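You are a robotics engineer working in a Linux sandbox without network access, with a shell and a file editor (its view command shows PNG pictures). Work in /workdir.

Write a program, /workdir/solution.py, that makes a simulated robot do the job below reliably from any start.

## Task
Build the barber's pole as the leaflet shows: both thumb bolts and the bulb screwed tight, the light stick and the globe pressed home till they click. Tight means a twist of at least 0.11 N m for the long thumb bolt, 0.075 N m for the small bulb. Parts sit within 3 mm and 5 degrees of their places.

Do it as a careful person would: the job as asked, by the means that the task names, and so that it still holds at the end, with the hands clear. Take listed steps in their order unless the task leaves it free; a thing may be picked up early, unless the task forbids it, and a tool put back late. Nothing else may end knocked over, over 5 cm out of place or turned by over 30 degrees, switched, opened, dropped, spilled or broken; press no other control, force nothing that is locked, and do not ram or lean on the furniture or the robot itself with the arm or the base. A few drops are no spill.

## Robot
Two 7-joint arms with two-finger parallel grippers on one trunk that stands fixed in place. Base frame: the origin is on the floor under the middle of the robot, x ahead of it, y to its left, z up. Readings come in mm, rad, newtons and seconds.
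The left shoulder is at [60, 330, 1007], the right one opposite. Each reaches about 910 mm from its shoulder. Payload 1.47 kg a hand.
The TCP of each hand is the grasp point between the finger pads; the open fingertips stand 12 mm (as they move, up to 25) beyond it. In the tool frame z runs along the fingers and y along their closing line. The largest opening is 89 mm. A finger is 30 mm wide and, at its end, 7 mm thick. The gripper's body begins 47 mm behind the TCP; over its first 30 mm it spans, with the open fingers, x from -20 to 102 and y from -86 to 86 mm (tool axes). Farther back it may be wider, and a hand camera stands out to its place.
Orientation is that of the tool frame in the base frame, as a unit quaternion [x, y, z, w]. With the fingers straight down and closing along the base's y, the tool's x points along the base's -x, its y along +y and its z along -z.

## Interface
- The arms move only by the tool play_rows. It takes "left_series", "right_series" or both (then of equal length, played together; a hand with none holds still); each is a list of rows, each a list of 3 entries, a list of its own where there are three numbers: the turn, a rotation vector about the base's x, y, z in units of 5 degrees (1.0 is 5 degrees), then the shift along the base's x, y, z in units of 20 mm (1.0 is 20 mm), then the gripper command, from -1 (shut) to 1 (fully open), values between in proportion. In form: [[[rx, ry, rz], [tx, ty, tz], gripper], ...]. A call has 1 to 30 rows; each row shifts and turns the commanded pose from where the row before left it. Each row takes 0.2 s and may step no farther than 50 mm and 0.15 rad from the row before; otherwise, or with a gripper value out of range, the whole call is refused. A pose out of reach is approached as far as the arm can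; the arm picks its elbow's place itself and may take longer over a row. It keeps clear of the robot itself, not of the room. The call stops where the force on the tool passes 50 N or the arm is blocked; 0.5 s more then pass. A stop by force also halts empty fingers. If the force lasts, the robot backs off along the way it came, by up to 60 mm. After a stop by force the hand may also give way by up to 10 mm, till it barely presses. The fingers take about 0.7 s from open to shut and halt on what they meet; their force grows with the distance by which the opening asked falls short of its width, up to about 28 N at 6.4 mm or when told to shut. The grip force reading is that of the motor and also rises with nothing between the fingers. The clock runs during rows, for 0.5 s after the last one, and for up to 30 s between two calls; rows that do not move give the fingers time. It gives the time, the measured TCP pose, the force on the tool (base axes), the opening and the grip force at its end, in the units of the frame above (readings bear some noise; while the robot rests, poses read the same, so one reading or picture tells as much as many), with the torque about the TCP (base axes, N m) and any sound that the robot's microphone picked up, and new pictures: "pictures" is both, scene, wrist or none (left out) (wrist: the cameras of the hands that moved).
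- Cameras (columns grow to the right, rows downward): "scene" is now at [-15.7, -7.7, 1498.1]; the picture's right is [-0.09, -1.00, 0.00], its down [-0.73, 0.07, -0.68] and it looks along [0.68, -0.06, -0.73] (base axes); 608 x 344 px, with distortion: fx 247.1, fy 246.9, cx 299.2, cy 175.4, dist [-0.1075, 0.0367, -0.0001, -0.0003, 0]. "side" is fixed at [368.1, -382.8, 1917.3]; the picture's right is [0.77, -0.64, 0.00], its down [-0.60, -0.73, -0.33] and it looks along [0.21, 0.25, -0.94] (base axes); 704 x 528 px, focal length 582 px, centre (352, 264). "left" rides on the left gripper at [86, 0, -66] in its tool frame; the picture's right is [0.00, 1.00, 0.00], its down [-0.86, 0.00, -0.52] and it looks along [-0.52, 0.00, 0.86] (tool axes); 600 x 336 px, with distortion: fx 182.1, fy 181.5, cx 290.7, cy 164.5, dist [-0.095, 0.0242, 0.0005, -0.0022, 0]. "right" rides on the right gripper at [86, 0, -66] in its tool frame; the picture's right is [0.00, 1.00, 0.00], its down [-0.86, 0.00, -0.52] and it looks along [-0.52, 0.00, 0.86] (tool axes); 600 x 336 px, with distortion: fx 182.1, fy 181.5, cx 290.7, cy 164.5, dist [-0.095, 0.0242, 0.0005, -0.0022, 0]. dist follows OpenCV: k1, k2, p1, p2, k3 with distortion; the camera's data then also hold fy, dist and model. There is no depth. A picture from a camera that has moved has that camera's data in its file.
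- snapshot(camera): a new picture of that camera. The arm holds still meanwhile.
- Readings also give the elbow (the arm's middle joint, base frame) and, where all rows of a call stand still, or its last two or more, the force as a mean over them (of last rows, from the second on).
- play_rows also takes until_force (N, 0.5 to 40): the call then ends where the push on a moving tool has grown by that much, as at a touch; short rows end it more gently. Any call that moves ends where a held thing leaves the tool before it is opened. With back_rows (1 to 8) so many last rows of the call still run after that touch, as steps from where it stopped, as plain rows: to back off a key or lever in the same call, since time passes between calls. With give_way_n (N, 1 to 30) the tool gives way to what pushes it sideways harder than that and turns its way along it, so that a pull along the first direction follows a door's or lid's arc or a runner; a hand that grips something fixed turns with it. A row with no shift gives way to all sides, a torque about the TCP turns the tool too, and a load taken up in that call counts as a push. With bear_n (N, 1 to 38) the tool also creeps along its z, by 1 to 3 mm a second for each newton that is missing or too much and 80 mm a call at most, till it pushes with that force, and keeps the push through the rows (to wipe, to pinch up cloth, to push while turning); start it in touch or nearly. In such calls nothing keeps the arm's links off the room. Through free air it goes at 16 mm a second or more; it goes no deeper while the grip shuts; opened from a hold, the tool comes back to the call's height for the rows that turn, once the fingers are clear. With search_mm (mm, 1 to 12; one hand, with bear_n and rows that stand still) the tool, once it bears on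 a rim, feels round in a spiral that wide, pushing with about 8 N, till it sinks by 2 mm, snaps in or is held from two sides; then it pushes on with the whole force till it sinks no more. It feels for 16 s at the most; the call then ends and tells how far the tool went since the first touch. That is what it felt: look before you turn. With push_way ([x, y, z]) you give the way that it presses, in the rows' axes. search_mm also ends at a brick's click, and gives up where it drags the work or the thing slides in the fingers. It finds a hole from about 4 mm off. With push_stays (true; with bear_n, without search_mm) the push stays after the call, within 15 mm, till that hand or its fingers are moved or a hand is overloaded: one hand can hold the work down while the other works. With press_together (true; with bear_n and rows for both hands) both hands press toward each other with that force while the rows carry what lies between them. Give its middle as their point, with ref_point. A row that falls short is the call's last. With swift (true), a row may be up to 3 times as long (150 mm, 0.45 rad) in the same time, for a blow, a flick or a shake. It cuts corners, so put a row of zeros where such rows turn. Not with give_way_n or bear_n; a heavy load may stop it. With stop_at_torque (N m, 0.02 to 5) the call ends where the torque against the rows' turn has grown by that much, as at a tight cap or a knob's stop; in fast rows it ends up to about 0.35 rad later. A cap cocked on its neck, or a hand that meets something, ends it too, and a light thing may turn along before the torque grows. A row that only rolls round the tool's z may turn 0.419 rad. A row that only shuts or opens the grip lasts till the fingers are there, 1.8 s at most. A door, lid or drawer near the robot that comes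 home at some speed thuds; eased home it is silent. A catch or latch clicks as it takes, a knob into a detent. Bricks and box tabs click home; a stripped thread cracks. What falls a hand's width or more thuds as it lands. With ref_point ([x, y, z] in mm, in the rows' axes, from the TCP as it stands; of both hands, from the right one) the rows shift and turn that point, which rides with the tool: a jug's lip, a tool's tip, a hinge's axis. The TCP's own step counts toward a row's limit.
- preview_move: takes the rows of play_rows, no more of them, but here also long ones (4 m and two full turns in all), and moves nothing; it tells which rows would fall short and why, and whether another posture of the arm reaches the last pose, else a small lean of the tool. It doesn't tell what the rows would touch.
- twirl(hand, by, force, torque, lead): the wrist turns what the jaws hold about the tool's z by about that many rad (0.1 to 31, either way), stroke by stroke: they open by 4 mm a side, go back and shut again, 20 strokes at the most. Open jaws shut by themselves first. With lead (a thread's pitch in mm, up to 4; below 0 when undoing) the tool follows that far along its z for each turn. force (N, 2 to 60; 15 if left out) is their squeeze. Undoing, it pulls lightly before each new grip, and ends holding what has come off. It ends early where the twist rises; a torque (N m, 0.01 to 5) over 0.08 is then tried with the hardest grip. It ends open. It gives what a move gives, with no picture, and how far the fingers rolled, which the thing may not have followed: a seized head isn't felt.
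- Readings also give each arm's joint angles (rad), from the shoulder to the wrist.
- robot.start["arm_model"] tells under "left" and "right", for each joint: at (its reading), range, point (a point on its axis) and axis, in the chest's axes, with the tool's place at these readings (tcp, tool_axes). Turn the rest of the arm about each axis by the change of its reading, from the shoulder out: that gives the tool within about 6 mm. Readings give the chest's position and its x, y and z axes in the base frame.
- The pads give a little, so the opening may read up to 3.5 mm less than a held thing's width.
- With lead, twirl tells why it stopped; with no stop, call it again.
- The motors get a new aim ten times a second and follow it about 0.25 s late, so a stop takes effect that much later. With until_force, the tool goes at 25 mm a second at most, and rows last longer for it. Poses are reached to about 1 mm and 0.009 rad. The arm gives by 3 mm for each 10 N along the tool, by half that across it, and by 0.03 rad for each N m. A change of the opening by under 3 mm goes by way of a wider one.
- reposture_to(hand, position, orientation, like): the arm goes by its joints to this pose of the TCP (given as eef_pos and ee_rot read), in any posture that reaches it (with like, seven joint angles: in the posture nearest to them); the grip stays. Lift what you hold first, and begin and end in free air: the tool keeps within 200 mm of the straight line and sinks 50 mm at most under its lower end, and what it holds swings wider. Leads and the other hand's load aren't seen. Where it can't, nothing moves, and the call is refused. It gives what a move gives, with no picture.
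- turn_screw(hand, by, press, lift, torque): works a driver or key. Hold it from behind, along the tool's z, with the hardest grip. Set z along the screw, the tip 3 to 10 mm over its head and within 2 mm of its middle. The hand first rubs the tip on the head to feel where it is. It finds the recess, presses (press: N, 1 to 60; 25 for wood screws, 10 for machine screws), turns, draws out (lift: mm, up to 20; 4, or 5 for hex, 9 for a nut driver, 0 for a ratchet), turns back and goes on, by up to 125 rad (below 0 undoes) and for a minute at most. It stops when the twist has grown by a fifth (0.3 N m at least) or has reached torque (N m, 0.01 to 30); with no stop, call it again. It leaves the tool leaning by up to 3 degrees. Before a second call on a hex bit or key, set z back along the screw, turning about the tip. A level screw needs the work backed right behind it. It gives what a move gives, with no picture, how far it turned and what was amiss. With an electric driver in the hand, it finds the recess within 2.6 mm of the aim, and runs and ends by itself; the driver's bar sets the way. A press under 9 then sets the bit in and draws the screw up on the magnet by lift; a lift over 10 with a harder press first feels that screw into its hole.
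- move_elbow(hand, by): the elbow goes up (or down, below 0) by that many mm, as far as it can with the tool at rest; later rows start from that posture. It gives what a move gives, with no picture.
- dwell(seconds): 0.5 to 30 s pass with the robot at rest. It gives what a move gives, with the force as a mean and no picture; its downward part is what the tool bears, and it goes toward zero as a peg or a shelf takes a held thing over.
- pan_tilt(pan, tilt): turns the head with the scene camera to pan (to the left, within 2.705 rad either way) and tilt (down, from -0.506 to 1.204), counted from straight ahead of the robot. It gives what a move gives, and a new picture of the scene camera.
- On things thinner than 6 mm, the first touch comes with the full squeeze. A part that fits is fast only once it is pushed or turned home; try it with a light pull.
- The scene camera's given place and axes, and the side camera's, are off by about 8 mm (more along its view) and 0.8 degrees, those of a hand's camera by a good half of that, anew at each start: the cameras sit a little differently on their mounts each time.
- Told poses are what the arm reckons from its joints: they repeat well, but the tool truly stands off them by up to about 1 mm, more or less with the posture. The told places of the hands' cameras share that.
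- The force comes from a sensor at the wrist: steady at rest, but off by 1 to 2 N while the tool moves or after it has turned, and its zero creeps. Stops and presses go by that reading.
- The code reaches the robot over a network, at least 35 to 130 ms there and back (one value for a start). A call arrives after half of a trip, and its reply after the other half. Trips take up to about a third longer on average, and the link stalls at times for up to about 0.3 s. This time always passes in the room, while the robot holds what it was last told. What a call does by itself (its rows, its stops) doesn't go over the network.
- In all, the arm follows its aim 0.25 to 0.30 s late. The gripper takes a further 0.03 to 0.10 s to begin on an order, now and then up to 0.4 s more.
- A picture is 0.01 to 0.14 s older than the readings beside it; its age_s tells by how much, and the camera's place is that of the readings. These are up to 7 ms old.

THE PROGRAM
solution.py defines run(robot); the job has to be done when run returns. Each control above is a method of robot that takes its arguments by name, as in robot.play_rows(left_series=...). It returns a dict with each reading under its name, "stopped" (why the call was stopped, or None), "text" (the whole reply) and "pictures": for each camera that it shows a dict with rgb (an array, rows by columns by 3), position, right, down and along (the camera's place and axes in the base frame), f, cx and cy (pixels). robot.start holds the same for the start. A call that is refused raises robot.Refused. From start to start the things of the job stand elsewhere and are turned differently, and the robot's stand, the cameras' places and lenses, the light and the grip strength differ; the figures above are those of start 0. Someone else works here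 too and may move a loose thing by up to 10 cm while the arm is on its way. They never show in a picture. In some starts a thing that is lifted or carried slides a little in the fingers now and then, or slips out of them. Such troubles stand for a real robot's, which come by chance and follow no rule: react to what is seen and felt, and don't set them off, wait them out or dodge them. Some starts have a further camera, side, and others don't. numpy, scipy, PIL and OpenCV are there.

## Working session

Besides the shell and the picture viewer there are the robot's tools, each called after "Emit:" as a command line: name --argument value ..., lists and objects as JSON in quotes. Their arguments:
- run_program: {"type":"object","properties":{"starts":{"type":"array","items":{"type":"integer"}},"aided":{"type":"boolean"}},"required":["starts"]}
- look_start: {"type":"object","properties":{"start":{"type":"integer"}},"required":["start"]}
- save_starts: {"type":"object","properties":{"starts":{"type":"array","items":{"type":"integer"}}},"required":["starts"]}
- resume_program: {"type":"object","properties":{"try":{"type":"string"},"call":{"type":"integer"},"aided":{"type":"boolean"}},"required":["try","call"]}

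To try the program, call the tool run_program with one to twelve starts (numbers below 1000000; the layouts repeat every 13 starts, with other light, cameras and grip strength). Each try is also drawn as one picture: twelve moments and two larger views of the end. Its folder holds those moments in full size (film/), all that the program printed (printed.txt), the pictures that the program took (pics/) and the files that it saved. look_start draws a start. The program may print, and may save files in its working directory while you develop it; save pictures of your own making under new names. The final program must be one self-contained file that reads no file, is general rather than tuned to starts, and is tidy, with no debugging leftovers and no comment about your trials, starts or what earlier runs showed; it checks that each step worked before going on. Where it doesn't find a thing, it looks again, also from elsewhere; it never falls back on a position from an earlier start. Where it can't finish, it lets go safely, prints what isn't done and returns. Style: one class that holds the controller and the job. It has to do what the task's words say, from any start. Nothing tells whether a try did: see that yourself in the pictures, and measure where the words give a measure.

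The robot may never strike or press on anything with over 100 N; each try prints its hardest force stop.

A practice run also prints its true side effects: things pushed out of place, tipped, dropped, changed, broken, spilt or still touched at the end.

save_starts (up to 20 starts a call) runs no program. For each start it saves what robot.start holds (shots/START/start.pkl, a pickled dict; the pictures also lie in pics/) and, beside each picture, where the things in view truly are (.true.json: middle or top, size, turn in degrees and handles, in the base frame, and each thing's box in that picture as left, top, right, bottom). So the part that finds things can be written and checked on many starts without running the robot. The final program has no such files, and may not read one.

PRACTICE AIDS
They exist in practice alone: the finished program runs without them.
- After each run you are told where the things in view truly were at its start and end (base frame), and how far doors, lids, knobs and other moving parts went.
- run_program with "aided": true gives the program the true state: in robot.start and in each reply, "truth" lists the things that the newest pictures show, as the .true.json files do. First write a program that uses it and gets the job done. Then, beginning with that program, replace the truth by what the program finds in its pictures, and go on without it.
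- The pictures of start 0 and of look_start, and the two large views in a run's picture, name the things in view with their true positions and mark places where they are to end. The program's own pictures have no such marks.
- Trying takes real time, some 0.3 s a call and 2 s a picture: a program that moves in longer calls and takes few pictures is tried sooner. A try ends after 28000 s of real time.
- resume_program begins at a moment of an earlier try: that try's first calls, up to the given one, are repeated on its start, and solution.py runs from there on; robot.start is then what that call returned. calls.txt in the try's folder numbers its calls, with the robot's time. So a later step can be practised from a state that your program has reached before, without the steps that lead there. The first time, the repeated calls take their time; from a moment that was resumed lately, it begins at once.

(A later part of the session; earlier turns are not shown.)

```bash
cd /workdir && ls && cat m/*.py dev.py > solution.py && python -c "import solution" && wc -l m/*.py && cat dev.py && cat final.py
```

```text
bias.py
crop.py
dev.py
dr.py
e.py
e1.py
e10.py
e2.py
e3.py
e4.py
e5.py
e6.py
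e7.py
e8.py
e9.py
ed.py
ex.pkl
ex1.py
ex2.py
ex3.py
ex_base.py
exl.py
fe.py
final.py
ft.py
fv.py
geo.py
hold.pkl
j1.py
j2.py
j3.py
j4.py
j5.py
j6.py
j7.py
j8.py
j9.py
kin.py
lay.py
lg.sh
ll.sh
m
m_023
m_029
m_031
mkex.py
mkh.py
mkhold.py
mont.py
mounts.pkl
nv.py
o0
o0.txt
o1
o1.txt
off.py
pics
recm.py
runs
rv.py
scr.py
shots
side.pkl
sl.py
solution.py
src
st.py
start0
t.py
t1.py
t10.py
t11.py
t12.py
t13.py
t14.py
t15.py
t16.pkl
t16.py
t16b.py
t17.py
t18.py
t19.py
t19b.py
t2.py
t20.pkl
t20.py
t21.py
t22.py
t23.py
t23_0.pkl
t23_1.pkl
t24.py
t25.py
t26.py
t27.py
t28.py
t29.py
t3.py
t30.py
t31.py
t32.py
t33.py
t34.py
t4.py
t5.py
t6.py
t7.py
t8.py
t9.py
v
z2.py
z3.py
z4.py
zoom.py
   28 m/00_head.py
   75 m/01_shapes.py
  217 m/02_util.py
  262 m/10_motion.py
  133 m/30_edges.py
  205 m/40_survey.py
  643 m/50_job.py
 1563 total


import pickle,time,traceback
np.set_printoptions(precision=1,suppress=True,linewidth=200)
NAMES={'base':'pole base','ring':'drive ring','stick':'light stick','drum':'striped drum','bush':'top bush','tube':'clear tube','collar':'brass collar','pillar':'hollow pillar','crown':'pole crown','bolt':'long thumb bolt','bulb':'small bulb','globe':'white globe','plate':'name plate'}
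LIMIT=1300; WATCH=False; DROPS=False; ALWAYS=False
class Dev(PoleBuilder):
    def __init__(s,robot):
        s.f=open('log.txt','w'); s.rec=[]; s.n=0; s.notes=[]; s.truth=[]; s.last={}; s.states={}; s.cur=''; s.pecks={}; s.shelf=(999,0)
        super().__init__(robot)
    def log(s,*a): print(f"[{s.n} {s.now['t']:.0f}]",*a,file=s.f,flush=True)
    def tr(s,name,p):
        T=[t for t in s.truth if t['name']==NAMES.get(name.split()[0])]
        if not T: return ''
        t=min(T,key=lambda t:norm(np.array(t['centre'][:2])-p[:2]))
        return f"T{np.r_[t['centre'][:2],t['foot_top_z'][0]]-p} y{t['yaw']+90:.0f} t{t['tilt']}" if t['tilt']<20 else f"C{t['centre']} y{t['yaw']:.0f} t{t['tilt']}"
    def watch(s,o):
        if 'truth' not in o: return
        s.truth=o['truth']
        for t in s.truth:
            if t['name'] in('hollow pillar','long thumb bolt') or t['name'] not in NAMES.values(): continue
            c=np.array(t['centre']); l=s.last.get(t['name']); s.last[t['name']]=c
            if l is not None and norm(c-l)>2.5 and not (s.held and NAMES[s.held.name.split()[0]]==t['name']): s.log('  MOVED',t['name'],l,c,'tilt',t['tilt'],'tcp',s.tool()[0])
    def call(s,control,**k):
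        s.n+=1; held=s.held
        if s.n>LIMIT: raise SystemError('limit')
        try: super().call(control,**k)
        except s.robot.Refused as e: s.log('REFUSED',control,e); raise
        finally:
            o=s.now; h=s.hand; s.watch(o)
            if 'base' in s.things:
                e=relative(s.things['base'],(np.array(o['right_elbow']),np.eye(3)))[0]; s.shelf=min(s.shelf,(int(norm(np.maximum(e-(-527,-466,390),0))),s.n))
            if o.get('heard'): s.log('  HEARD',o['heard'])
            if 'until_force' in k: s.pecks[s.cur]=s.pecks.get(s.cur,0)+1
            s.log('   .',h[0],control[:4],{a:b for a,b in k.items() if a in('until_force','give_way_n')} or '',s.tool()[0],'F',np.array(o[h+'_force']),'Tz',o[h+'_torque'][2],'gap',s.gap(),o[h+'_finger_force'],'j3',o[h+'_joint angles'][2],f"foot {relative(s.things['base'],s.load())[0]} {s.tr(s.held.name,s.load()[0])}" if s.held else '',('STOP' if 'until_force' in k else 'HARD '+o['stopped'][:150]) if o['stopped'] else '')
    def look(s):
        s.n+=1; o=s.robot.snapshot(camera=s.hand); s.watch(o); p=o['pictures'][s.hand]
        if WATCH:
            if not s.rec: s.robot.pan_tilt(pan=-2.1,tilt=0.7)
            q=s.robot.snapshot(camera='scene'); g=cv2.blur(q['pictures']['scene']['rgb'][185:290,225:420].astype('f4'),(5,5)); g/=g.mean(); s.g0=getattr(s,'g0',g); s.log('WATCH',round(float(abs(g-s.g0).mean()),2))
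        s.rec.append(dict(label=f'{s.n} {s.cur}',hand=s.hand,pose=s.tool(),gap=s.gap(),pic=p,truth=s.truth,mount=s.mount[s.hand].copy(),notes=[]))
        return s.prepare(s.hand,p,s.tool(),s.gap())
    def note(s,tag,name,score,pose,shape=None,behind=()):
        s.log(tag,name,f'dz {pose[0][2]-s.seat(name)[0][2]:.1f}' if tag=='seat' else '',f'{score:.2f}',pose[0],'tilt',np.degrees(pose[1][:2,2]),f'yaw {heading(pose[1][:,0]):.1f}',s.tr(name,pose[0]))
        if tag=='examine': s.log('    mid',pose[0]+height_of(name)/2*pose[1][:,2],f'az {heading(pose[1][:,2]):.0f} tilt {np.degrees(np.arccos(min(1,pose[1][2,2]))):.1f}')
        s.rec[-1]['notes'].append((tag,name,score,pose,shape or shape_of(name),behind))
    def scan(s,chart,name,*a):
        t=time.time(); R=super().scan(chart,name,*a); r=R[0]; s.log('scan',name,f'{r[0]:.2f}',r[1][0],r[1][1][:,2],f'yaw {heading(r[1][1][:,0]):.0f}',s.tr(name,r[1][0]),f'2nd {R[1][0]:.2f} {time.time()-t:.1f}s'); return R
    def fit_mount(s,h,V,*a):
        r=super().fit_mount(h,V,*a); s.log('mount',h,len(V),s.mount[h],r[0],f'{heading(r[1][:,0]):.1f}'); return r
    def save(s,key):
        s.states[key]=(s.n,pickle.dumps({k:getattr(s,k) for k in('mount','jaws','hand','table','things','clutter','fitted','tightened')}))
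    def plan(s,name):
        s.cur=name; s.save(name); t=time.time(); r=super().plan(name); s.log('PLAN',name,r.hand,'' if r.name==name else 'CLEAR '+r.name,f'lean {np.degrees(np.arccos(-r.put[1][2,2])):.0f}',f"take {heading((s.things[name][1]@r.take[1])[:,2]):.0f} put {heading(r.put[1][:,2]):.0f} {time.time()-t:.1f}s",r.spot and r.spot[0],f'cant {np.degrees((s.things[name][1]@r.take[1])[2,1]):.0f} w{r.width:.0f}'); return r
    def carry(s,goal):
        n=s.held.name; s.rng=getattr(s,'rng',None) or np.random.default_rng(int(abs(s.mount['right'][0])*1e4)); s.dr=getattr(s,'dr',[])
        if DROPS and n not in s.dr and s.rng.random()<DROPS.get(n,DROPS.get(kind_of(n),0)): s.fuse=(999,int(s.rng.uniform(4,14))) if s.rng.random()<.75 else (999,int(s.rng.uniform(14,30)))
        s.dr.append(n); super().carry(goal); s.fuse=0
    fuse=0
    def play(s,rows,**k):
        if s.fuse:
            n=s.held.name; f=min(s.fuse[1],len(rows)-1,int((np.maximum.accumulate(np.cumsum([r[1][2]*20 for r in rows]))<s.fuse[0]).sum())); s.fuse=0; s.jaws[s.hand]=STEPS[n].width+3; s.things[n]=s.held.stand; s.held=None
            super().play(rows[:f]+[[a,b,s.row()[2]] for a,b,c in rows[f:f+3]]); s.log('DROP',n,f); raise LookupError('d '+n)
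        return super().play(rows,**k)
    def fit(s,name):
        s.tries=0
        try: super().fit(name); s.log('RESULT ok',name,s.tries)
        except RuntimeError as e:
            s.log('RESULT',name,repr(e),s.tries)
            if not DROPS or kind_of(name) not in('bolt','bulb','globe','collar','bush'): raise
            print(e); s.set_down()
            if s.held: s.let_go()
    def take(s,name,plan):
        s.tries+=1
        if DROPS and s.tries>6: raise RuntimeError('too many '+name)
        super().take(name,plan)
    def examine(s,name,pose):
        k=len(s.rec); r=super().examine(name,pose)
        if len(s.rec)>k: s.rec[-1]['exam']=(name,pose,len(s.rec)-k,s.table,dict(s.things),dict(s.fitted))
        return r
    def survey(s,*a):
        k=len(s.rec); r=super().survey(*a); s.save('x'); s.rec[-1]['survey']=(s.cur,len(s.rec)-k,s.states['x'][1],r.corners); return r
    def screw(s,name):
        if DROPS and name!='bulb': s.tightened.append(name); return
        s.cur='screw '+name; s.save(s.cur); s.log('SCREW',name); super().screw(name)
def run(robot):
    b=Dev(robot)
    try: b.run(); print('end',{k:v for k,v in b.pecks.items() if v>12})
    except Exception as e: traceback.print_exc(file=b.f); print('FAILED',b.cur,repr(e)[:150])
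    b.log('shelf',b.shelf); b.f.close(); pickle.dump(b.rec,open('rec.pkl','wb')); pickle.dump(b.states,open('states.pkl','wb'))
import glob,re
s=''.join(open(f).read() for f in sorted(glob.glob('m/*.py')))
s=re.sub(r'(?m)^ *self\.note\(.*\n','',s).replace('\n    def note(self, *a): pass\n','')
for a,b in (("pose, score = self.search([view], self.pole()","pose, _ = self.search([view], self.pole()"),
  ("                                  grid(x=(1, 0.5), y=(1, 0.5), c=(6, 1.5))","                              grid(x=(1, 0.5), y=(1, 0.5), c=(6, 1.5))"),
  ("frame, score = self.search([view], head","frame, _ = self.search([view], head"),
  ("        pose, score = self.settle(views, name, guess)\n        return pose, score\n","        return self.settle(views, name, guess)\n")):
    assert a in s,a; s=s.replace(a,b)
open('solution.py','w').write(s)
```

```bash
cd /workdir && cat m/00_head.py m/01_shapes.py m/02_util.py m/10_motion.py
```

```text
"""Build the barber's pole: find the parts with the hand cameras, then fit them by sight and feel.

Lengths are in mm and angles in degrees, but for joint angles. A pose is a pair (place, axes).
"""
from collections import namedtuple
from contextlib import suppress
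from functools import cache, partial
from itertools import islice, product
from types import SimpleNamespace

import cv2
import numpy as np
from scipy.optimize import least_squares
from scipy.spatial.distance import cdist
from scipy.spatial.transform import Rotation

HANDS = ('left', 'right')
X, Y, UP = np.eye(3)
ROUGH_TABLE_HEIGHT = 740.0
TABLE_BEFORE_BASE = 195.0
WALL_RIGHT_OF_BASE = 645.0
CAMERA_IN_TOOL = np.array([86.0, 0.0, -66.0])
PARKED = np.array([450.0, 0.0, 80.0])
FULLY_OPEN = 89.0
CELL = 2.0

# Least and greatest joint angles: the elbow stays up, clear of the furniture, and the wrist doesn't flip.
SAFE_JOINTS = (-3, -1, -0.3, 0.72, -2.2, -3, -3), (3, 3, 0.3, 3.2, 2.2, 3, 3)

# Shapes are lists of solids (kind, x, y, bottom, top, a, b), in mm from the middle of a thing's foot,
# with x toward its back. A box has half sides a and b; the others are round, with radius a and bore b.
SHAPES = {
    'base': [('rod', 0, 0, 10, 36, 62, 0), ('rod', 0, 0, 37, 39.5, 22.4, 0), ('rod', 0, 0, 43, 58, 10.9, 8),
             ('rod', 0, 45, 36, 58, 10.9, 8), ('rod', 0, -45, 36, 58, 10.9, 8),
             ('box', -45, 0, 36, 44, 6, 29.2), ('box', -45, 0, 36, 44, 2.8, 25.8)],
    'rack': [('box', 0, 0, 0, 9, 52, 97.5), ('rod', 33, 78, 9, 69, 6.5, 0), ('rod', 33, 26, 9, 69, 6.5, 0),
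             ('rod', 33, -26, 9, 40, 11, 0), ('rod', 33, -78, 9, 40, 11, 0), ('rod', -31, -78, 9, 39, 11, 0),
             ('rod', -31, -18, 9, 21, 10.3, 6.6), ('box', -33, 58, 9, 19, 4.5, 28.8)],
    'leaflet': [('box', 158, 0, -1, 0, 150, 210), ('rod', 52, -160.5, 0, 0.1, 33.5, 13)],
    'ring': [('rod', 0, 0, 0, 5, 19.4, 11.2), ('rod', 0, 0, 5, 20, 15.7, 10.9)],
    'stick': [('rod', 0, 0, 0, 124, 6.9, 0), ('rod', 0, 0, 127.8, 128, 5.55, 0)],
    'drum': [('rod', 0, 0, 0, 118, 18.8, 16.5)],
    'bush': [('rod', 0, 0, 0, 6, 16.4, 7.5), ('rod', 0, 0, 6, 16, 18.7, 7.4)],
    'tube': [('glass', 0, 0, 0, 150, 24.6, 0)],
    'collar': [('rod', 0, 0, 0, 18, 28.8, 26.3)],
    'pillar': [('steel', 0, 0, 0, 142, 6.5, 4.15)],
    'crown': [('rod', 0, 0, 0, 14, 28.8, 0), ('rod', 0, 0, 24, 38, 11.5, 7.1),
              ('rod', 0, 45, 0, 14.5, 11.6, 4.2), ('rod', 0, -45, 0, 14.5, 11.6, 4.2)],
    'bolt': [('rod', 0, 0, 0, 155, 3, 0), ('rod', 0, 0, 155, 173, 9, 0)],
    'bulb': [('rod', 0, 0, 0, 14, 6, 0), ('ball', 0, 0, 13.5, 41, 10.8, 0), ('rod', 0, 0, 41, 42.5, 8, 0)],
    'globe': [('rod', 0, 0, 0, 12, 15.8, 0), ('ball', 0, 0, 9, 65, 28.1, 0)],
    'plate': [('box', 0, 0, 0, 34, 1.7, 25)],
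}

# Where the rack keeps its parts.
RACKED = {'stick': (-31, -78, 9), 'pillar 1': (33, -78, 9), 'pillar 2': (33, -26, 9),
          'bolt 1': (33, 26, 9), 'bolt 2': (33, 78, 9), 'plate': (-33, 58, 9)}

# The tilts at which a fallen part may lie, where that is not only on its side.
FALLEN = {'ring': (104, 180), 'bush': (90, 180), 'crown': (), 'bolt': (87.4,), 'globe': (81.5, 102, 122.5, 144, 161, 180)}
REVERSIBLE = ('drum', 'tube', 'collar', 'pillar')

# A circle (radius, height) on each loose thing, and its colour against the table: log red, blue and brightness.
TINTS = {'base': (33, 36, 0.62, 0, -0.6), 'rack': (12, 9, 0.11, -0.23, 0.1), 'collar': (27.7, 14, 0.12, -0.38, -0.1),
         'drum': (17.7, 118, 0.03, 0, 0.2), 'ring': (13.5, 18, 0.15, -0.68, 0.2), 'bush': (13, 16, -0.3, 0.45, -0.3),
         'crown': (19, 22, 0, 0.02, -0.15), 'globe': (12, 40, 0.02, 0, 0.5), 'tube': (8, 75, -0.05, 0, -0.15),
         'bulb': (4, 32, 0.06, -0.13, 0.5)}
FALLEN_TINTS = {'bolt': (4, 164, 0.16, -0.65, 0), 'bulb': (3, 7, 0.16, -0.55, -0.1), 'globe': (14, 3, 0.12, -0.42, 0),
                'ring': TINTS['ring'], 'bush': TINTS['bush'], 'collar': TINTS['collar']}

# The leaflet's steps in their order.
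# width, opening: of the fingers on the part and around it; hold: where they take it, above its foot;
# low: the lowest that they may come on it; lean: of the tool, if there is a choice;
# seat: where the part's foot comes to rest, in the base's axes; mouth: the height at which it first meets the pole;
# slack: within this of its seat nothing can catch it; fall: how far it slides by itself, where fingers can't follow.
Step = namedtuple('Step', 'width opening hold low lean seat mouth slack fall', defaults=[0])
STEPS = {
    'ring': Step(33, 52, 13, 5, 30, (0, 0, 43), 58, 7),
    'stick': Step(14, 30, 117, 0, 30, (0, 0, 43), 63, 9),
    'drum': Step(38, 52, 104, 0, 30, (0, 0, 48), 171, 7),
    'bush': Step(38, 52, 11, 6, 30, (0, 0, 160), 171, 3),
    'tube': Step(50, 66, 135, 0, 30, (0, 0, 36), 176, 1.5),
    'collar': Step(59, 75, 9, 3, 65, (0, 0, 36), 186, 8, 31),
    'pillar 1': Step(14, 28, 134, 0, 30, (0, 45, 44), 58, 7),
    'pillar 2': Step(14, 28, 134, 0, 30, (0, -45, 44), 58, 7),
    'crown': Step(23, 62, 31, 25, 30, (0, 0, 180), 186, 2.5),
    'bolt 1': Step(20, 34, 160, 0, 30, (0, 45, 43), 195, 8, 17),
    'bolt 2': Step(20, 34, 160, 0, 30, (0, -45, 43), 195, 8, 17),
    'bulb': Step(22.6, 40, 30, 19, 30, (0, 0, 210), 218, 4),
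    'globe': Step(56, 74, 37, 0, 30, (0, 0, 204), 248, 8),
    'plate': Step(50, 66, 26, 11, 60, (-45, 0, 36), 44, 4),
}
FROM_THE_SIDE = ('collar', 'plate')
TURNED = ('crown', 'plate')
CLICKING = ('stick', 'globe')

# How well the edges of a lost or a seated part must match, where they are fainter or more easily mistaken than most.
FOUND_SCORE = {'bulb': 0.32, 'plate': 0.58}
SEATED_SCORE = {'crown': 0.27, 'tube': 0.27, 'plate': 0.44}

# turns, sink: from resting to tight; tips: the fingertips' height on the part; tight: N m.
Thread = namedtuple('Thread', 'turns sink tips tight')
THREADS = {'bolt 1': Thread(4, 4, 161, 0.11), 'bolt 2': Thread(4, 4, 161, 0.11), 'bulb': Thread(2, 5, 19, 0.075)}


def turn(axis, degrees):
    return Rotation.from_rotvec(np.radians(degrees) * np.asarray(axis, float)).as_matrix()


def tool_axes(yaw, lean):
    """Fingers down and leaning toward the heading yaw, with the camera on that side."""
    return turn(UP, yaw) @ turn(Y, -lean) @ np.diag([1.0, -1.0, -1.0])


def heading(way):
    return float(np.degrees(np.arctan2(way[1], way[0])))


def wrap(degrees, period=360):
    return (degrees + period / 2) % period - period / 2


def norm(vectors):
    return np.linalg.norm(vectors, axis=-1)


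def fingertip(gap):
    """How far the fingertips stand beyond the TCP at this opening."""
    return np.sqrt(55 ** 2 - (gap / 2 - 9) ** 2) - 30


def shifted(pose, step):
    """A pose (place, axes) after a shift in mm and a turn in degrees, both in its own axes."""
    place, axes = pose
    return place + axes @ step[:3], axes @ turn(step[3:], 1)


def moved(pose, way):
    return pose[0] + way, pose[1]


def raised(pose, z):
    return moved(pose, max(0.0, z - pose[0][2]) * UP)


def chain(frame, pose):
    """A pose given in a frame, as a pose in the room."""
    return frame[0] + frame[1] @ pose[0], frame[1] @ pose[1]


def relative(frame, pose):
    """A pose in the room, as seen from a frame."""
    return (pose[0] - frame[0]) @ frame[1], frame[1].T @ pose[1]


def alike(pose, other):
    return norm(pose[0] - other[0]) < 15 and np.trace(pose[1].T @ other[1]) > 2.9


def grid(**spans):
    """All steps within the given (reach, pitch) along x, y, z and about them (a, b, c)."""
    values = [np.arange(-spans[k][0], spans[k][0] + 1e-6, spans[k][1]) if k in spans else [0.0] for k in 'xyzabc']
    return np.array(list(product(*values)))


def flat_steps(axes, steps):
    """Steps given in the room's axes, as steps in these axes."""
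    return np.hstack([steps[:, :3] @ axes, steps[:, 3:] @ axes])


def displaced(shape, x, y, z):
    return [(kind, u + x, v + y, bottom + z, top + z, a, b) for kind, u, v, bottom, top, a, b in shape]


def upright(pose):
    return pose[1][2, 2] > 0.99


def kind_of(name):
    return name.split()[0]


def shape_of(name, x=0, y=0, z=0):
    return displaced(SHAPES[kind_of(name)], x, y, z)


def height_of(name):
    return max(solid[4] for solid in shape_of(name))


def radius_of(name):
    return max(norm((x, y)) + max(a, b) for _, x, y, _, _, a, b in shape_of(name))


def sides_of(name):
    return (0, 180) if name == 'plate' else range(0, 360, 10)


def tilts_of(name):
    return FALLEN.get(kind_of(name), (90,))


def resting(shape, axes):
    """The stance (height of its origin, axes) of a shape that rests on the table."""
    rise, tipped = axes[2, 2], norm(axes[:2, 2])
    return max(np.hypot(a * tipped, (top - bottom) / 2 * rise) - (top + bottom) / 2 * rise if kind == 'ball'
               else a * tipped - min(top * rise, bottom * rise) for kind, _, _, bottom, top, a, _ in shape), axes


def posts(shape, pose):
    """Upright cylinders (x, y, top, radius) that cover a shape."""
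    place, axes = pose
    tipped = norm(axes[:2, 2])
    rows = []
    for kind, x, y, bottom, top, a, b in shape:
        if kind == 'box':
            line = np.linspace((x, y + a - b, top), (x, y - a + b, top), 7)
        else:
            line = np.linspace((x, y, top), (x, y, bottom), 1 + round(tipped * (top - bottom) / 8))
        rows += [(*(place + axes @ point + a * tipped * UP), a) for point in line]
    return rows


@cache
def gripper_balls(gap):
    """Balls (x, y, z, radius) in the tool's axes that cover the fingers, their links, the body and the camera."""
    y, tip = gap / 2, fingertip(gap)
    bars = [((x, y + 3.5, tip - 3.5, 3.5), (x, y + 5.5, tip - 36, 5.5)) for x in (-11, 0, 11)]
    for x in (-8, 8):
        knuckle = (x, y + 28, tip - 63, 12)
        bars += [((x, y + 11, tip - 46, 10), knuckle), (knuckle, (x, 40, -95, 13))]
    bars += [((0, 15, -67, 20), (0, 25, -90, 22)), ((0, 15, -115, 38), (0, 0, -150, 42)),
             ((0, 0, -150, 44), (0, 0, -270, 48)), ((86, 0, -74, 17), (86, 25, -74, 17)),
             ((86, 10, -80, 20), (35, 10, -140, 22)), ((21, 0, -53, 7.5), (21, 25, -53, 7.5)),
             ((-42, 0, -94, 15), (-42, 30, -94, 15)), ((-33, 15, -105, 22), (-33, 15, -150, 22))]
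    balls = np.vstack([np.linspace(*bar, 6) for bar in bars])
    return np.vstack([balls, balls * (1, -1, 1, 1)])


def solid_edges(solid, eye, pitch):
    """Points and directions along the rims and flanks of one solid, pitch rad apart as seen from eye."""
    kind, x, y, bottom, top, a, b = solid
    middle = np.array([x, y, 0.0])

    def line(start, end, least=1):
        near, far = norm(start - eye), norm(end - eye)
        count = int(np.clip(norm((start - eye) / near - (end - eye) / far) / pitch, least, 24))
        share = (np.arange(count)[:, None] + 0.5) / count
        share = share * near / (share * near + (1 - share) * far)
        return start + share * (end - start), np.tile((end - start) / norm(end - start), (count, 1))

    def loop(centre, u, v):
        count = int(np.clip(2 * np.pi * norm(u) / norm(centre - eye) / pitch, 10, 60))
        angle = np.linspace(0, 2 * np.pi, count, endpoint=False)[:, None]
        return centre + np.cos(angle) * u + np.sin(angle) * v, (np.cos(angle) * v - np.sin(angle) * u) / norm(u)

    if kind == 'box':
        corners = middle + np.array([(a, b, top), (-a, b, top), (-a, -b, top), (a, -b, top)])
        tall = top - bottom > 20
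        edges = [line(corners[k - 1], corners[k], 1 if tall else 10) for k in range(4)]
        face = corners[(corners[:, 0] > x) == (eye[0] > x)]
        feet = face - (top - bottom) * UP
        return edges + [line(*feet), *map(line, face, feet)] if tall else edges
    if kind == 'ball':
        centre, size = middle + UP * (bottom + top) / 2, np.array([a, a, (top - bottom) / 2])
        sight = (eye - centre) / size
        u, v = np.linalg.svd(sight[None])[2][1:] * np.sqrt(max(1 - 1 / (sight @ sight), 0.01))
        return [loop(centre + size * sight / (sight @ sight), size * u, size * v)]
    edges = [loop(middle + z * UP, r * X, r * Y) for z, r in ((top, a), (top, b), (bottom, a)) if r]
    away = norm((eye - middle)[:2])
    if away > 1.2 * a and top - bottom > 8:
        gleam = [22] if kind == 'steel' and abs(eye[2] - (bottom + top) / 2) < away else []
        for side, angle in product((-1, 1), [np.degrees(np.arccos(a / away))] + gleam):
            flank = middle + a * turn(UP, heading(eye - middle) + side * angle) @ X
            edges.append(line(flank + bottom * UP, flank + top * UP))
    return edges


def outline(shape, eye, behind=(), pitch=0.01):
    """The edges of a shape that eye can see, all in the shape's axes. The solids in behind only hide edges."""
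    points, ways = map(np.vstack, zip(*(edge for solid in shape for edge in solid_edges(solid, eye, pitch))))
    sight = eye - points
    sight[np.abs(sight) < 1e-3] = 1e-3
    seen = np.ones(len(points), bool)
    for kind, x, y, bottom, top, a, b in [*shape, *behind]:
        if kind == 'box':
            corners = np.array([[(x - a, y - b, bottom)], [(x + a, y + b, top)]]) + [[[0.3]], [[-0.3]]]
            enters, leaves = np.sort((corners - points) / sight, axis=0).clip(0, 1)
            seen &= enters.max(1) >= leaves.min(1)
        if kind in ('glass', 'box'):
            continue
        inset = (0.3 * (top - bottom), 0.1 * a) if kind == 'ball' else (0.5, 0.3)
        span = np.sort((np.array([[bottom + inset[0]], [top - inset[0]]]) - points[:, 2]) / sight[:, 2], axis=0)
        span = span.clip(0, 1)
        flat = points[:, :2] - (x, y)
        nearest = np.clip(-(flat * sight[:, :2]).sum(1) / (norm(sight[:, :2]) ** 2 + 1e-9), *span)
        off_axis = norm(flat + np.array([nearest, *span])[..., None] * sight[:, :2])
        seen &= (span[1] <= span[0]) | (off_axis[0] > a - inset[1]) | (off_axis.max(0) < b)
    return points[seen], ways[seen]


def grain(image, sharpen=1):
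    """The edges of an image as vectors of the doubled angle, 1 long at most."""
    du, dv = (cv2.Scharr(image, -1, *way, scale=1 / 32) for way in ((1, 0), (0, 1)))
    uu, vv, uv = (np.einsum('ijk,ijk->ij', *pair) for pair in ((du, du), (dv, dv), (du, dv)))
    power = np.sqrt((uu + vv) * cv2.dilate(uu + vv, np.ones((sharpen, sharpen))))
    return np.dstack([uu - vv, 2 * uv]) / (power + 0.02 ** 2)[..., None]


def doubled(normals):
    u, v = normals[..., 0], normals[..., 1]
    return np.stack([u * u - v * v, 2 * u * v], -1)


def sample(image, pixels, mode=cv2.INTER_LINEAR):
    """The image at a table of pixels; zero outside it."""
    return cv2.remap(image, pixels.astype(np.float32), None, mode)


class PoleBuilder:
    """The controller and the job.

    LookupError means that a thing is not where it was thought to be, and the step begins anew.
    RuntimeError means that the job can't go on.
    """

    def __init__(self, robot):
        self.robot = robot
        self.now = robot.start
        self.arms = {hand: self.read_arm(hand) for hand in HANDS}
        self.mount = {hand: np.zeros(6) for hand in HANDS}
        self.jaws = {hand: FULLY_OPEN for hand in HANDS}
        self.hand = HANDS[0]
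        self.table = ROUGH_TABLE_HEIGHT
        self.things = {}
        self.clutter = []
        self.first_chart = None
        self.fitted = {}
        self.tightened = []
        self.tried = []
        self.held = None
        self.sounds = ''

    # ---------------------------------------------------------------- reach and room

    def read_arm(self, hand):
        model = {key: np.array(value, float) for key, value in self.now['arm_model'][hand].items()}
        chest = np.array(self.now['chest position']), np.array(self.now['chest axes']).T
        points = chest[0] + model['point'] @ chest[1].T
        low, high = (model['range'] + (0.03, -0.03)).T.clip(*SAFE_JOINTS)
        return SimpleNamespace(at=model['at'], points=points, axes=model['axis'] @ chest[1].T, shoulder=points[0],
                               low=low, high=high, tool=self.tool(hand))

    def kinematics(self, hand, joints):
        """The tool's pose at these joint angles, and a point on each joint's axis with that axis."""
        arm = self.arms[hand]
        frame, lines = (np.zeros(3), np.eye(3)), []
        turns = Rotation.from_rotvec(arm.axes * (joints - arm.at)[:, None]).as_matrix()
        for point, axis, swing in zip(arm.points, arm.axes, turns):
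            lines.append(chain(frame, (point, axis)))
            frame = chain(frame, (point - swing @ point, swing))
        return chain(frame, arm.tool), np.array(lines)

    def posture(self, hand, pose, bend=0.6):
        """Joint angles that reach this pose, or None; with the wrist bent to the side of bend if it can be."""
        joints = self.solve(hand, pose, bend)
        return self.solve(hand, pose, -bend) if joints is None else joints

    def solve(self, hand, pose, bend):
        """Work toward a pose from a posture with the elbow up and the wrist bent by this much."""
        arm = self.arms[hand]
        bearing, roll = arm.axes[0][2] * np.radians([self.bearing(hand, pose[0]), self.wrist_roll(hand, pose)])
        joints = np.array([bearing, 0.2, 0, 1.8, 0, bend, -roll])
        for _ in range(40):
            joints = joints.clip(arm.low, arm.high)
            (place, axes), lines = self.kinematics(hand, joints)
            miss = np.r_[(pose[0] - place) / 300, Rotation.from_matrix(pose[1] @ axes.T).as_rotvec()]
            if norm(miss) < 0.002:
                return joints
            effect = np.hstack([np.cross(lines[:, 1], place - lines[:, 0]) / 300, lines[:, 1]]).T
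            ease = np.array([1, 1, 0.005, 1, 1, 1, 1])
            for _ in range(2):
                step = ease * (effect.T @ np.linalg.solve(effect * ease @ effect.T + 1e-5 * np.eye(6), miss))
                ease = ease * ((joints + step).clip(arm.low, arm.high) != joints)
            joints = joints + step * min(1, 0.3 / (np.abs(step).max() + 1e-9))
        return None

    def reaches(self, hand, *poses):
        return all(self.posture(hand, pose) is not None for pose in poses)

    def aloft(self, pose, z):
        """A pose raised to height z, and leaned outward as far as it takes to be reached there."""
        place, axes = raised(pose, z)
        hinge = turn(UP, self.bearing(self.hand, place)) @ Y
        poses = [(place, turn(hinge, -lean) @ axes) for lean in range(0, 90, 10)]
        return next((pose for pose in poses if self.reaches(self.hand, pose)), poses[0])

    def bearing(self, hand, place):
        return heading(place - self.arms[hand].shoulder)

    def distance(self, hand, place):
        return norm((place - self.arms[hand].shoulder)[:2])

    def wrist_roll(self, hand, pose):
        """How far the tool is turned from having its camera on the side away from the shoulder."""
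        return wrap(heading(pose[1][:, 1]) + 90 - self.bearing(hand, pose[0]))

    def wrist_room(self, hand, pose):
        """How far the wrist is from over the shoulder; the less, the more the elbow sticks out behind."""
        return self.distance(hand, pose[0] - 270 * pose[1][:, 2])

    def nearest_hand(self, place):
        return min(HANDS, key=lambda hand: self.distance(hand, place))

    def pole(self):
        """The shape of the pole as far as it is built."""
        return SHAPES['base'] + [solid for name, seat in self.fitted.items() for solid in shape_of(name, *seat)]

    def obstacles(self, but=None):
        rows = [row for name, pose in self.things.items() if name != but
                for row in posts(self.pole() if name == 'base' else shape_of(name), pose)]
        return np.array(rows + self.clutter).reshape(-1, 4)

    def clearance(self, pose, gap, obstacles):
        """The least distance from the gripper to the obstacles and the wall; below 0 also where it meets the table."""
        balls = gripper_balls(gap)
        centres = pose[0] + balls[:, :3] @ pose[1].T
        if (centres[:, 2] - balls[:, 3]).min() < self.table + 1:
            return -1.0
        aside = cdist(centres[:, :2], obstacles[:, :2]) - obstacles[:, 3]
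        above = centres[:, 2:] - obstacles[:, 2]
        apart = np.where((aside > 0) & (above > 0), np.hypot(aside, above), np.maximum(aside, above))
        return (np.minimum(apart.min(1), self.off_wall(centres)) - balls[:, 3]).min()

    def off_wall(self, places):
        return self.in_base_axes(places[..., :2])[..., 1] + WALL_RIGHT_OF_BASE

    def floor(self, pose, balls, obstacles, margin=18):
        """The least height of the TCP at which these balls, in the tool's axes, pass over everything."""
        centres = balls[:, :3] @ pose[1].T
        aside = norm((pose[0] + centres)[:, None, :2] - obstacles[:, :2]) - obstacles[:, 3] - balls[:, 3:]
        tops = np.where(aside < margin, obstacles[:, 2] + margin, self.table).max(1)
        return (tops + balls[:, 3] - centres[:, 2]).max()

    def headroom(self, start, end):
        """The top of the highest thing along the way."""
        obstacles = self.obstacles()
        aside = norm(np.linspace(start, end, 20)[:, None, :2] - obstacles[:, :2]).min(0) - obstacles[:, 3]
        return obstacles[aside < 130, 2].max(initial=self.table)

    def cruise_height(self):
        return self.table + max(182, *(solid[4] for solid in self.pole())) + 80

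    # ---------------------------------------------------------------- moving

    def call(self, control, **arguments):
        self.now = getattr(self.robot, control)(**arguments)
        self.sounds += str(self.now.get('heard') or '')
        if self.held and self.gap() < max(self.held.width - 8, 1.2):
            name, self.things[self.held.name] = self.held.name, self.held.stand
            self.held = None
            raise LookupError(f'the {name} slipped from the fingers')

    def tool(self, hand=None):
        hand = hand or self.hand
        return np.array(self.now[f'{hand}_eef_pos']), Rotation.from_quat(self.now[f'{hand}_ee_rot']).as_matrix()

    def load(self):
        """The pose of the held part."""
        return chain(self.tool(), self.held.pose)

    def gap(self):
        return self.now[f'{self.hand}_finger_gap']

    def row(self, way=(0, 0, 0), swing=(0, 0, 0)):
        return [[float(a) / 5 for a in swing], [float(a) / 20 for a in way], 2 * self.jaws[self.hand] / FULLY_OPEN - 1]

    def play(self, rows, **options):
        """Play rows with the working hand. Tells whether they ran to their end."""
        self.call('play_rows', **{f'{self.hand}_series': rows}, **options)
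        return not self.now['stopped']

    def shift(self, way, swing=(0, 0, 0), pace=30, **options):
        count = int(np.clip(np.ceil(max(norm(way) / pace, norm(swing) / 7)), 1, 30))
        return self.play([self.row(np.divide(way, count), np.divide(swing, count))] * count, **options)

    def move(self, pose, **options):
        place, axes = self.tool()
        return self.shift(pose[0] - place, Rotation.from_matrix(pose[1] @ axes.T).as_rotvec(degrees=True), **options)

    def approach(self, pose):
        """Come to a pose among the things, ready to stop at a touch."""
        if not self.move(pose, until_force=10) or norm(self.tool()[0] - pose[0]) > 10:
            self.shift(20 * UP)
            raise LookupError('the way is not free')

    def rise(self, z, **options):
        if z > self.tool()[0][2] + 3:
            self.move(raised(self.tool(), z), **options)

    def grip(self, gap):
        gap = float(min(gap, FULLY_OPEN))
        if gap != self.jaws[self.hand]:
            self.jaws[self.hand] = gap
            self.play([self.row()])

    def reposture(self, pose, joints):
        """Go to a pose by the joints. Tells whether the arm found a way."""
        with suppress(self.robot.Refused):
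            self.call('reposture_to', hand=self.hand, position=pose[0].tolist(), like=joints.tolist(),
                      orientation=Rotation.from_matrix(pose[1]).as_quat().tolist())
            return True
        return False

    def swing_to(self, pose, bend=0.6):
        """Go through free air by the joints, which also brings the elbow back up; in stages or by rows if need be."""
        joints = self.posture(self.hand, pose, bend)
        if joints is None:
            self.move(pose, pace=40)
        elif not self.reposture(pose, joints):
            start = np.r_[self.tool()[0], self.now[f'{self.hand}_joint angles']]
            stages = [((stage[:3], self.kinematics(self.hand, stage[3:])[0][1]), stage[3:])
                      for stage in np.linspace(start, np.r_[pose[0], joints], 5)[1:-1]]
            for stage, like in [*stages, (pose, joints)]:
                if not self.reposture(stage, like):
                    self.move(stage, pace=40)

    def hover(self, pose, z):
        """Come to height z over a pose, with the wrist bent as that pose needs it."""
        below = self.solve(self.hand, pose, -0.6)
        bent_back = below is not None and below[5] < 0 and abs(below[4]) < 1.3
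        self.swing_to(self.aloft(pose, z), -0.6 if bent_back else 0.6)

    def park(self):
        self.rise(self.cruise_height())
        self.swing_to((self.arms[self.hand].shoulder + PARKED, tool_axes(0, 25)))

    def travel(self, hand, pose):
        """Bring an empty hand over a pose, above all things; the other hand makes room."""
        if hand != self.hand:
            self.park()
            self.hand = hand
        high = max(self.cruise_height(), self.headroom(self.tool()[0], pose[0]) + 40)
        self.rise(high)
        self.hover(pose, high)

    def look(self):
        picture = self.robot.snapshot(camera=self.hand)['pictures'][self.hand]
        return self.prepare(self.hand, picture, self.tool(), self.gap())

    def look_from(self, eye, hand=None, yaw=0, roll=0, lean=None):
        """A list of the view down from this place; empty where the camera can't safely get there."""
        eye = eye + max(0, 160 - self.off_wall(eye)) * self.things['base'][1][:, 1]
        hand = hand or self.nearest_hand(eye)
        lean = min(lean or np.clip((self.distance(hand, eye) - 150) / 13, 12, 36), (self.distance(hand, eye) - 320) / 2.8)
        axes = tool_axes(self.bearing(hand, eye) + yaw, lean)
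        pose = eye - axes @ CAMERA_IN_TOOL, axes @ turn(UP, roll)
        if (lean < 5 or self.clearance(pose, FULLY_OPEN, self.obstacles()) < 15
                or not self.reaches(hand, pose, raised(pose, self.cruise_height()))):
            return []
        self.travel(hand, pose)
        self.grip(FULLY_OPEN)
        if norm(self.tool()[0] - pose[0]) > 5:
            self.move(pose)
        return [self.look()]

    def look_across(self, target):
        """The idle hand's view of a place from the side, or None where that hand can't safely turn to it."""
        busy, idle = self.hand, HANDS[self.hand == HANDS[0]]
        way = target - self.arms[idle].shoulder - PARKED
        way /= norm(way)
        hinge = np.cross(way, UP)
        pose = target - 260 * way, turn(hinge / norm(hinge), np.degrees(np.arccos(-way[2])) - 15) @ tool_axes(0, 0)
        pose = raised(pose, self.cruise_height())
        if self.clearance(pose, FULLY_OPEN, self.obstacles()) < 40 or not self.reaches(idle, pose):
            return None
        held, self.held, self.hand = self.held, None, idle
        self.swing_to(pose)
        view = self.look()
        self.park()
        self.held, self.hand = held, busy
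        return view
```

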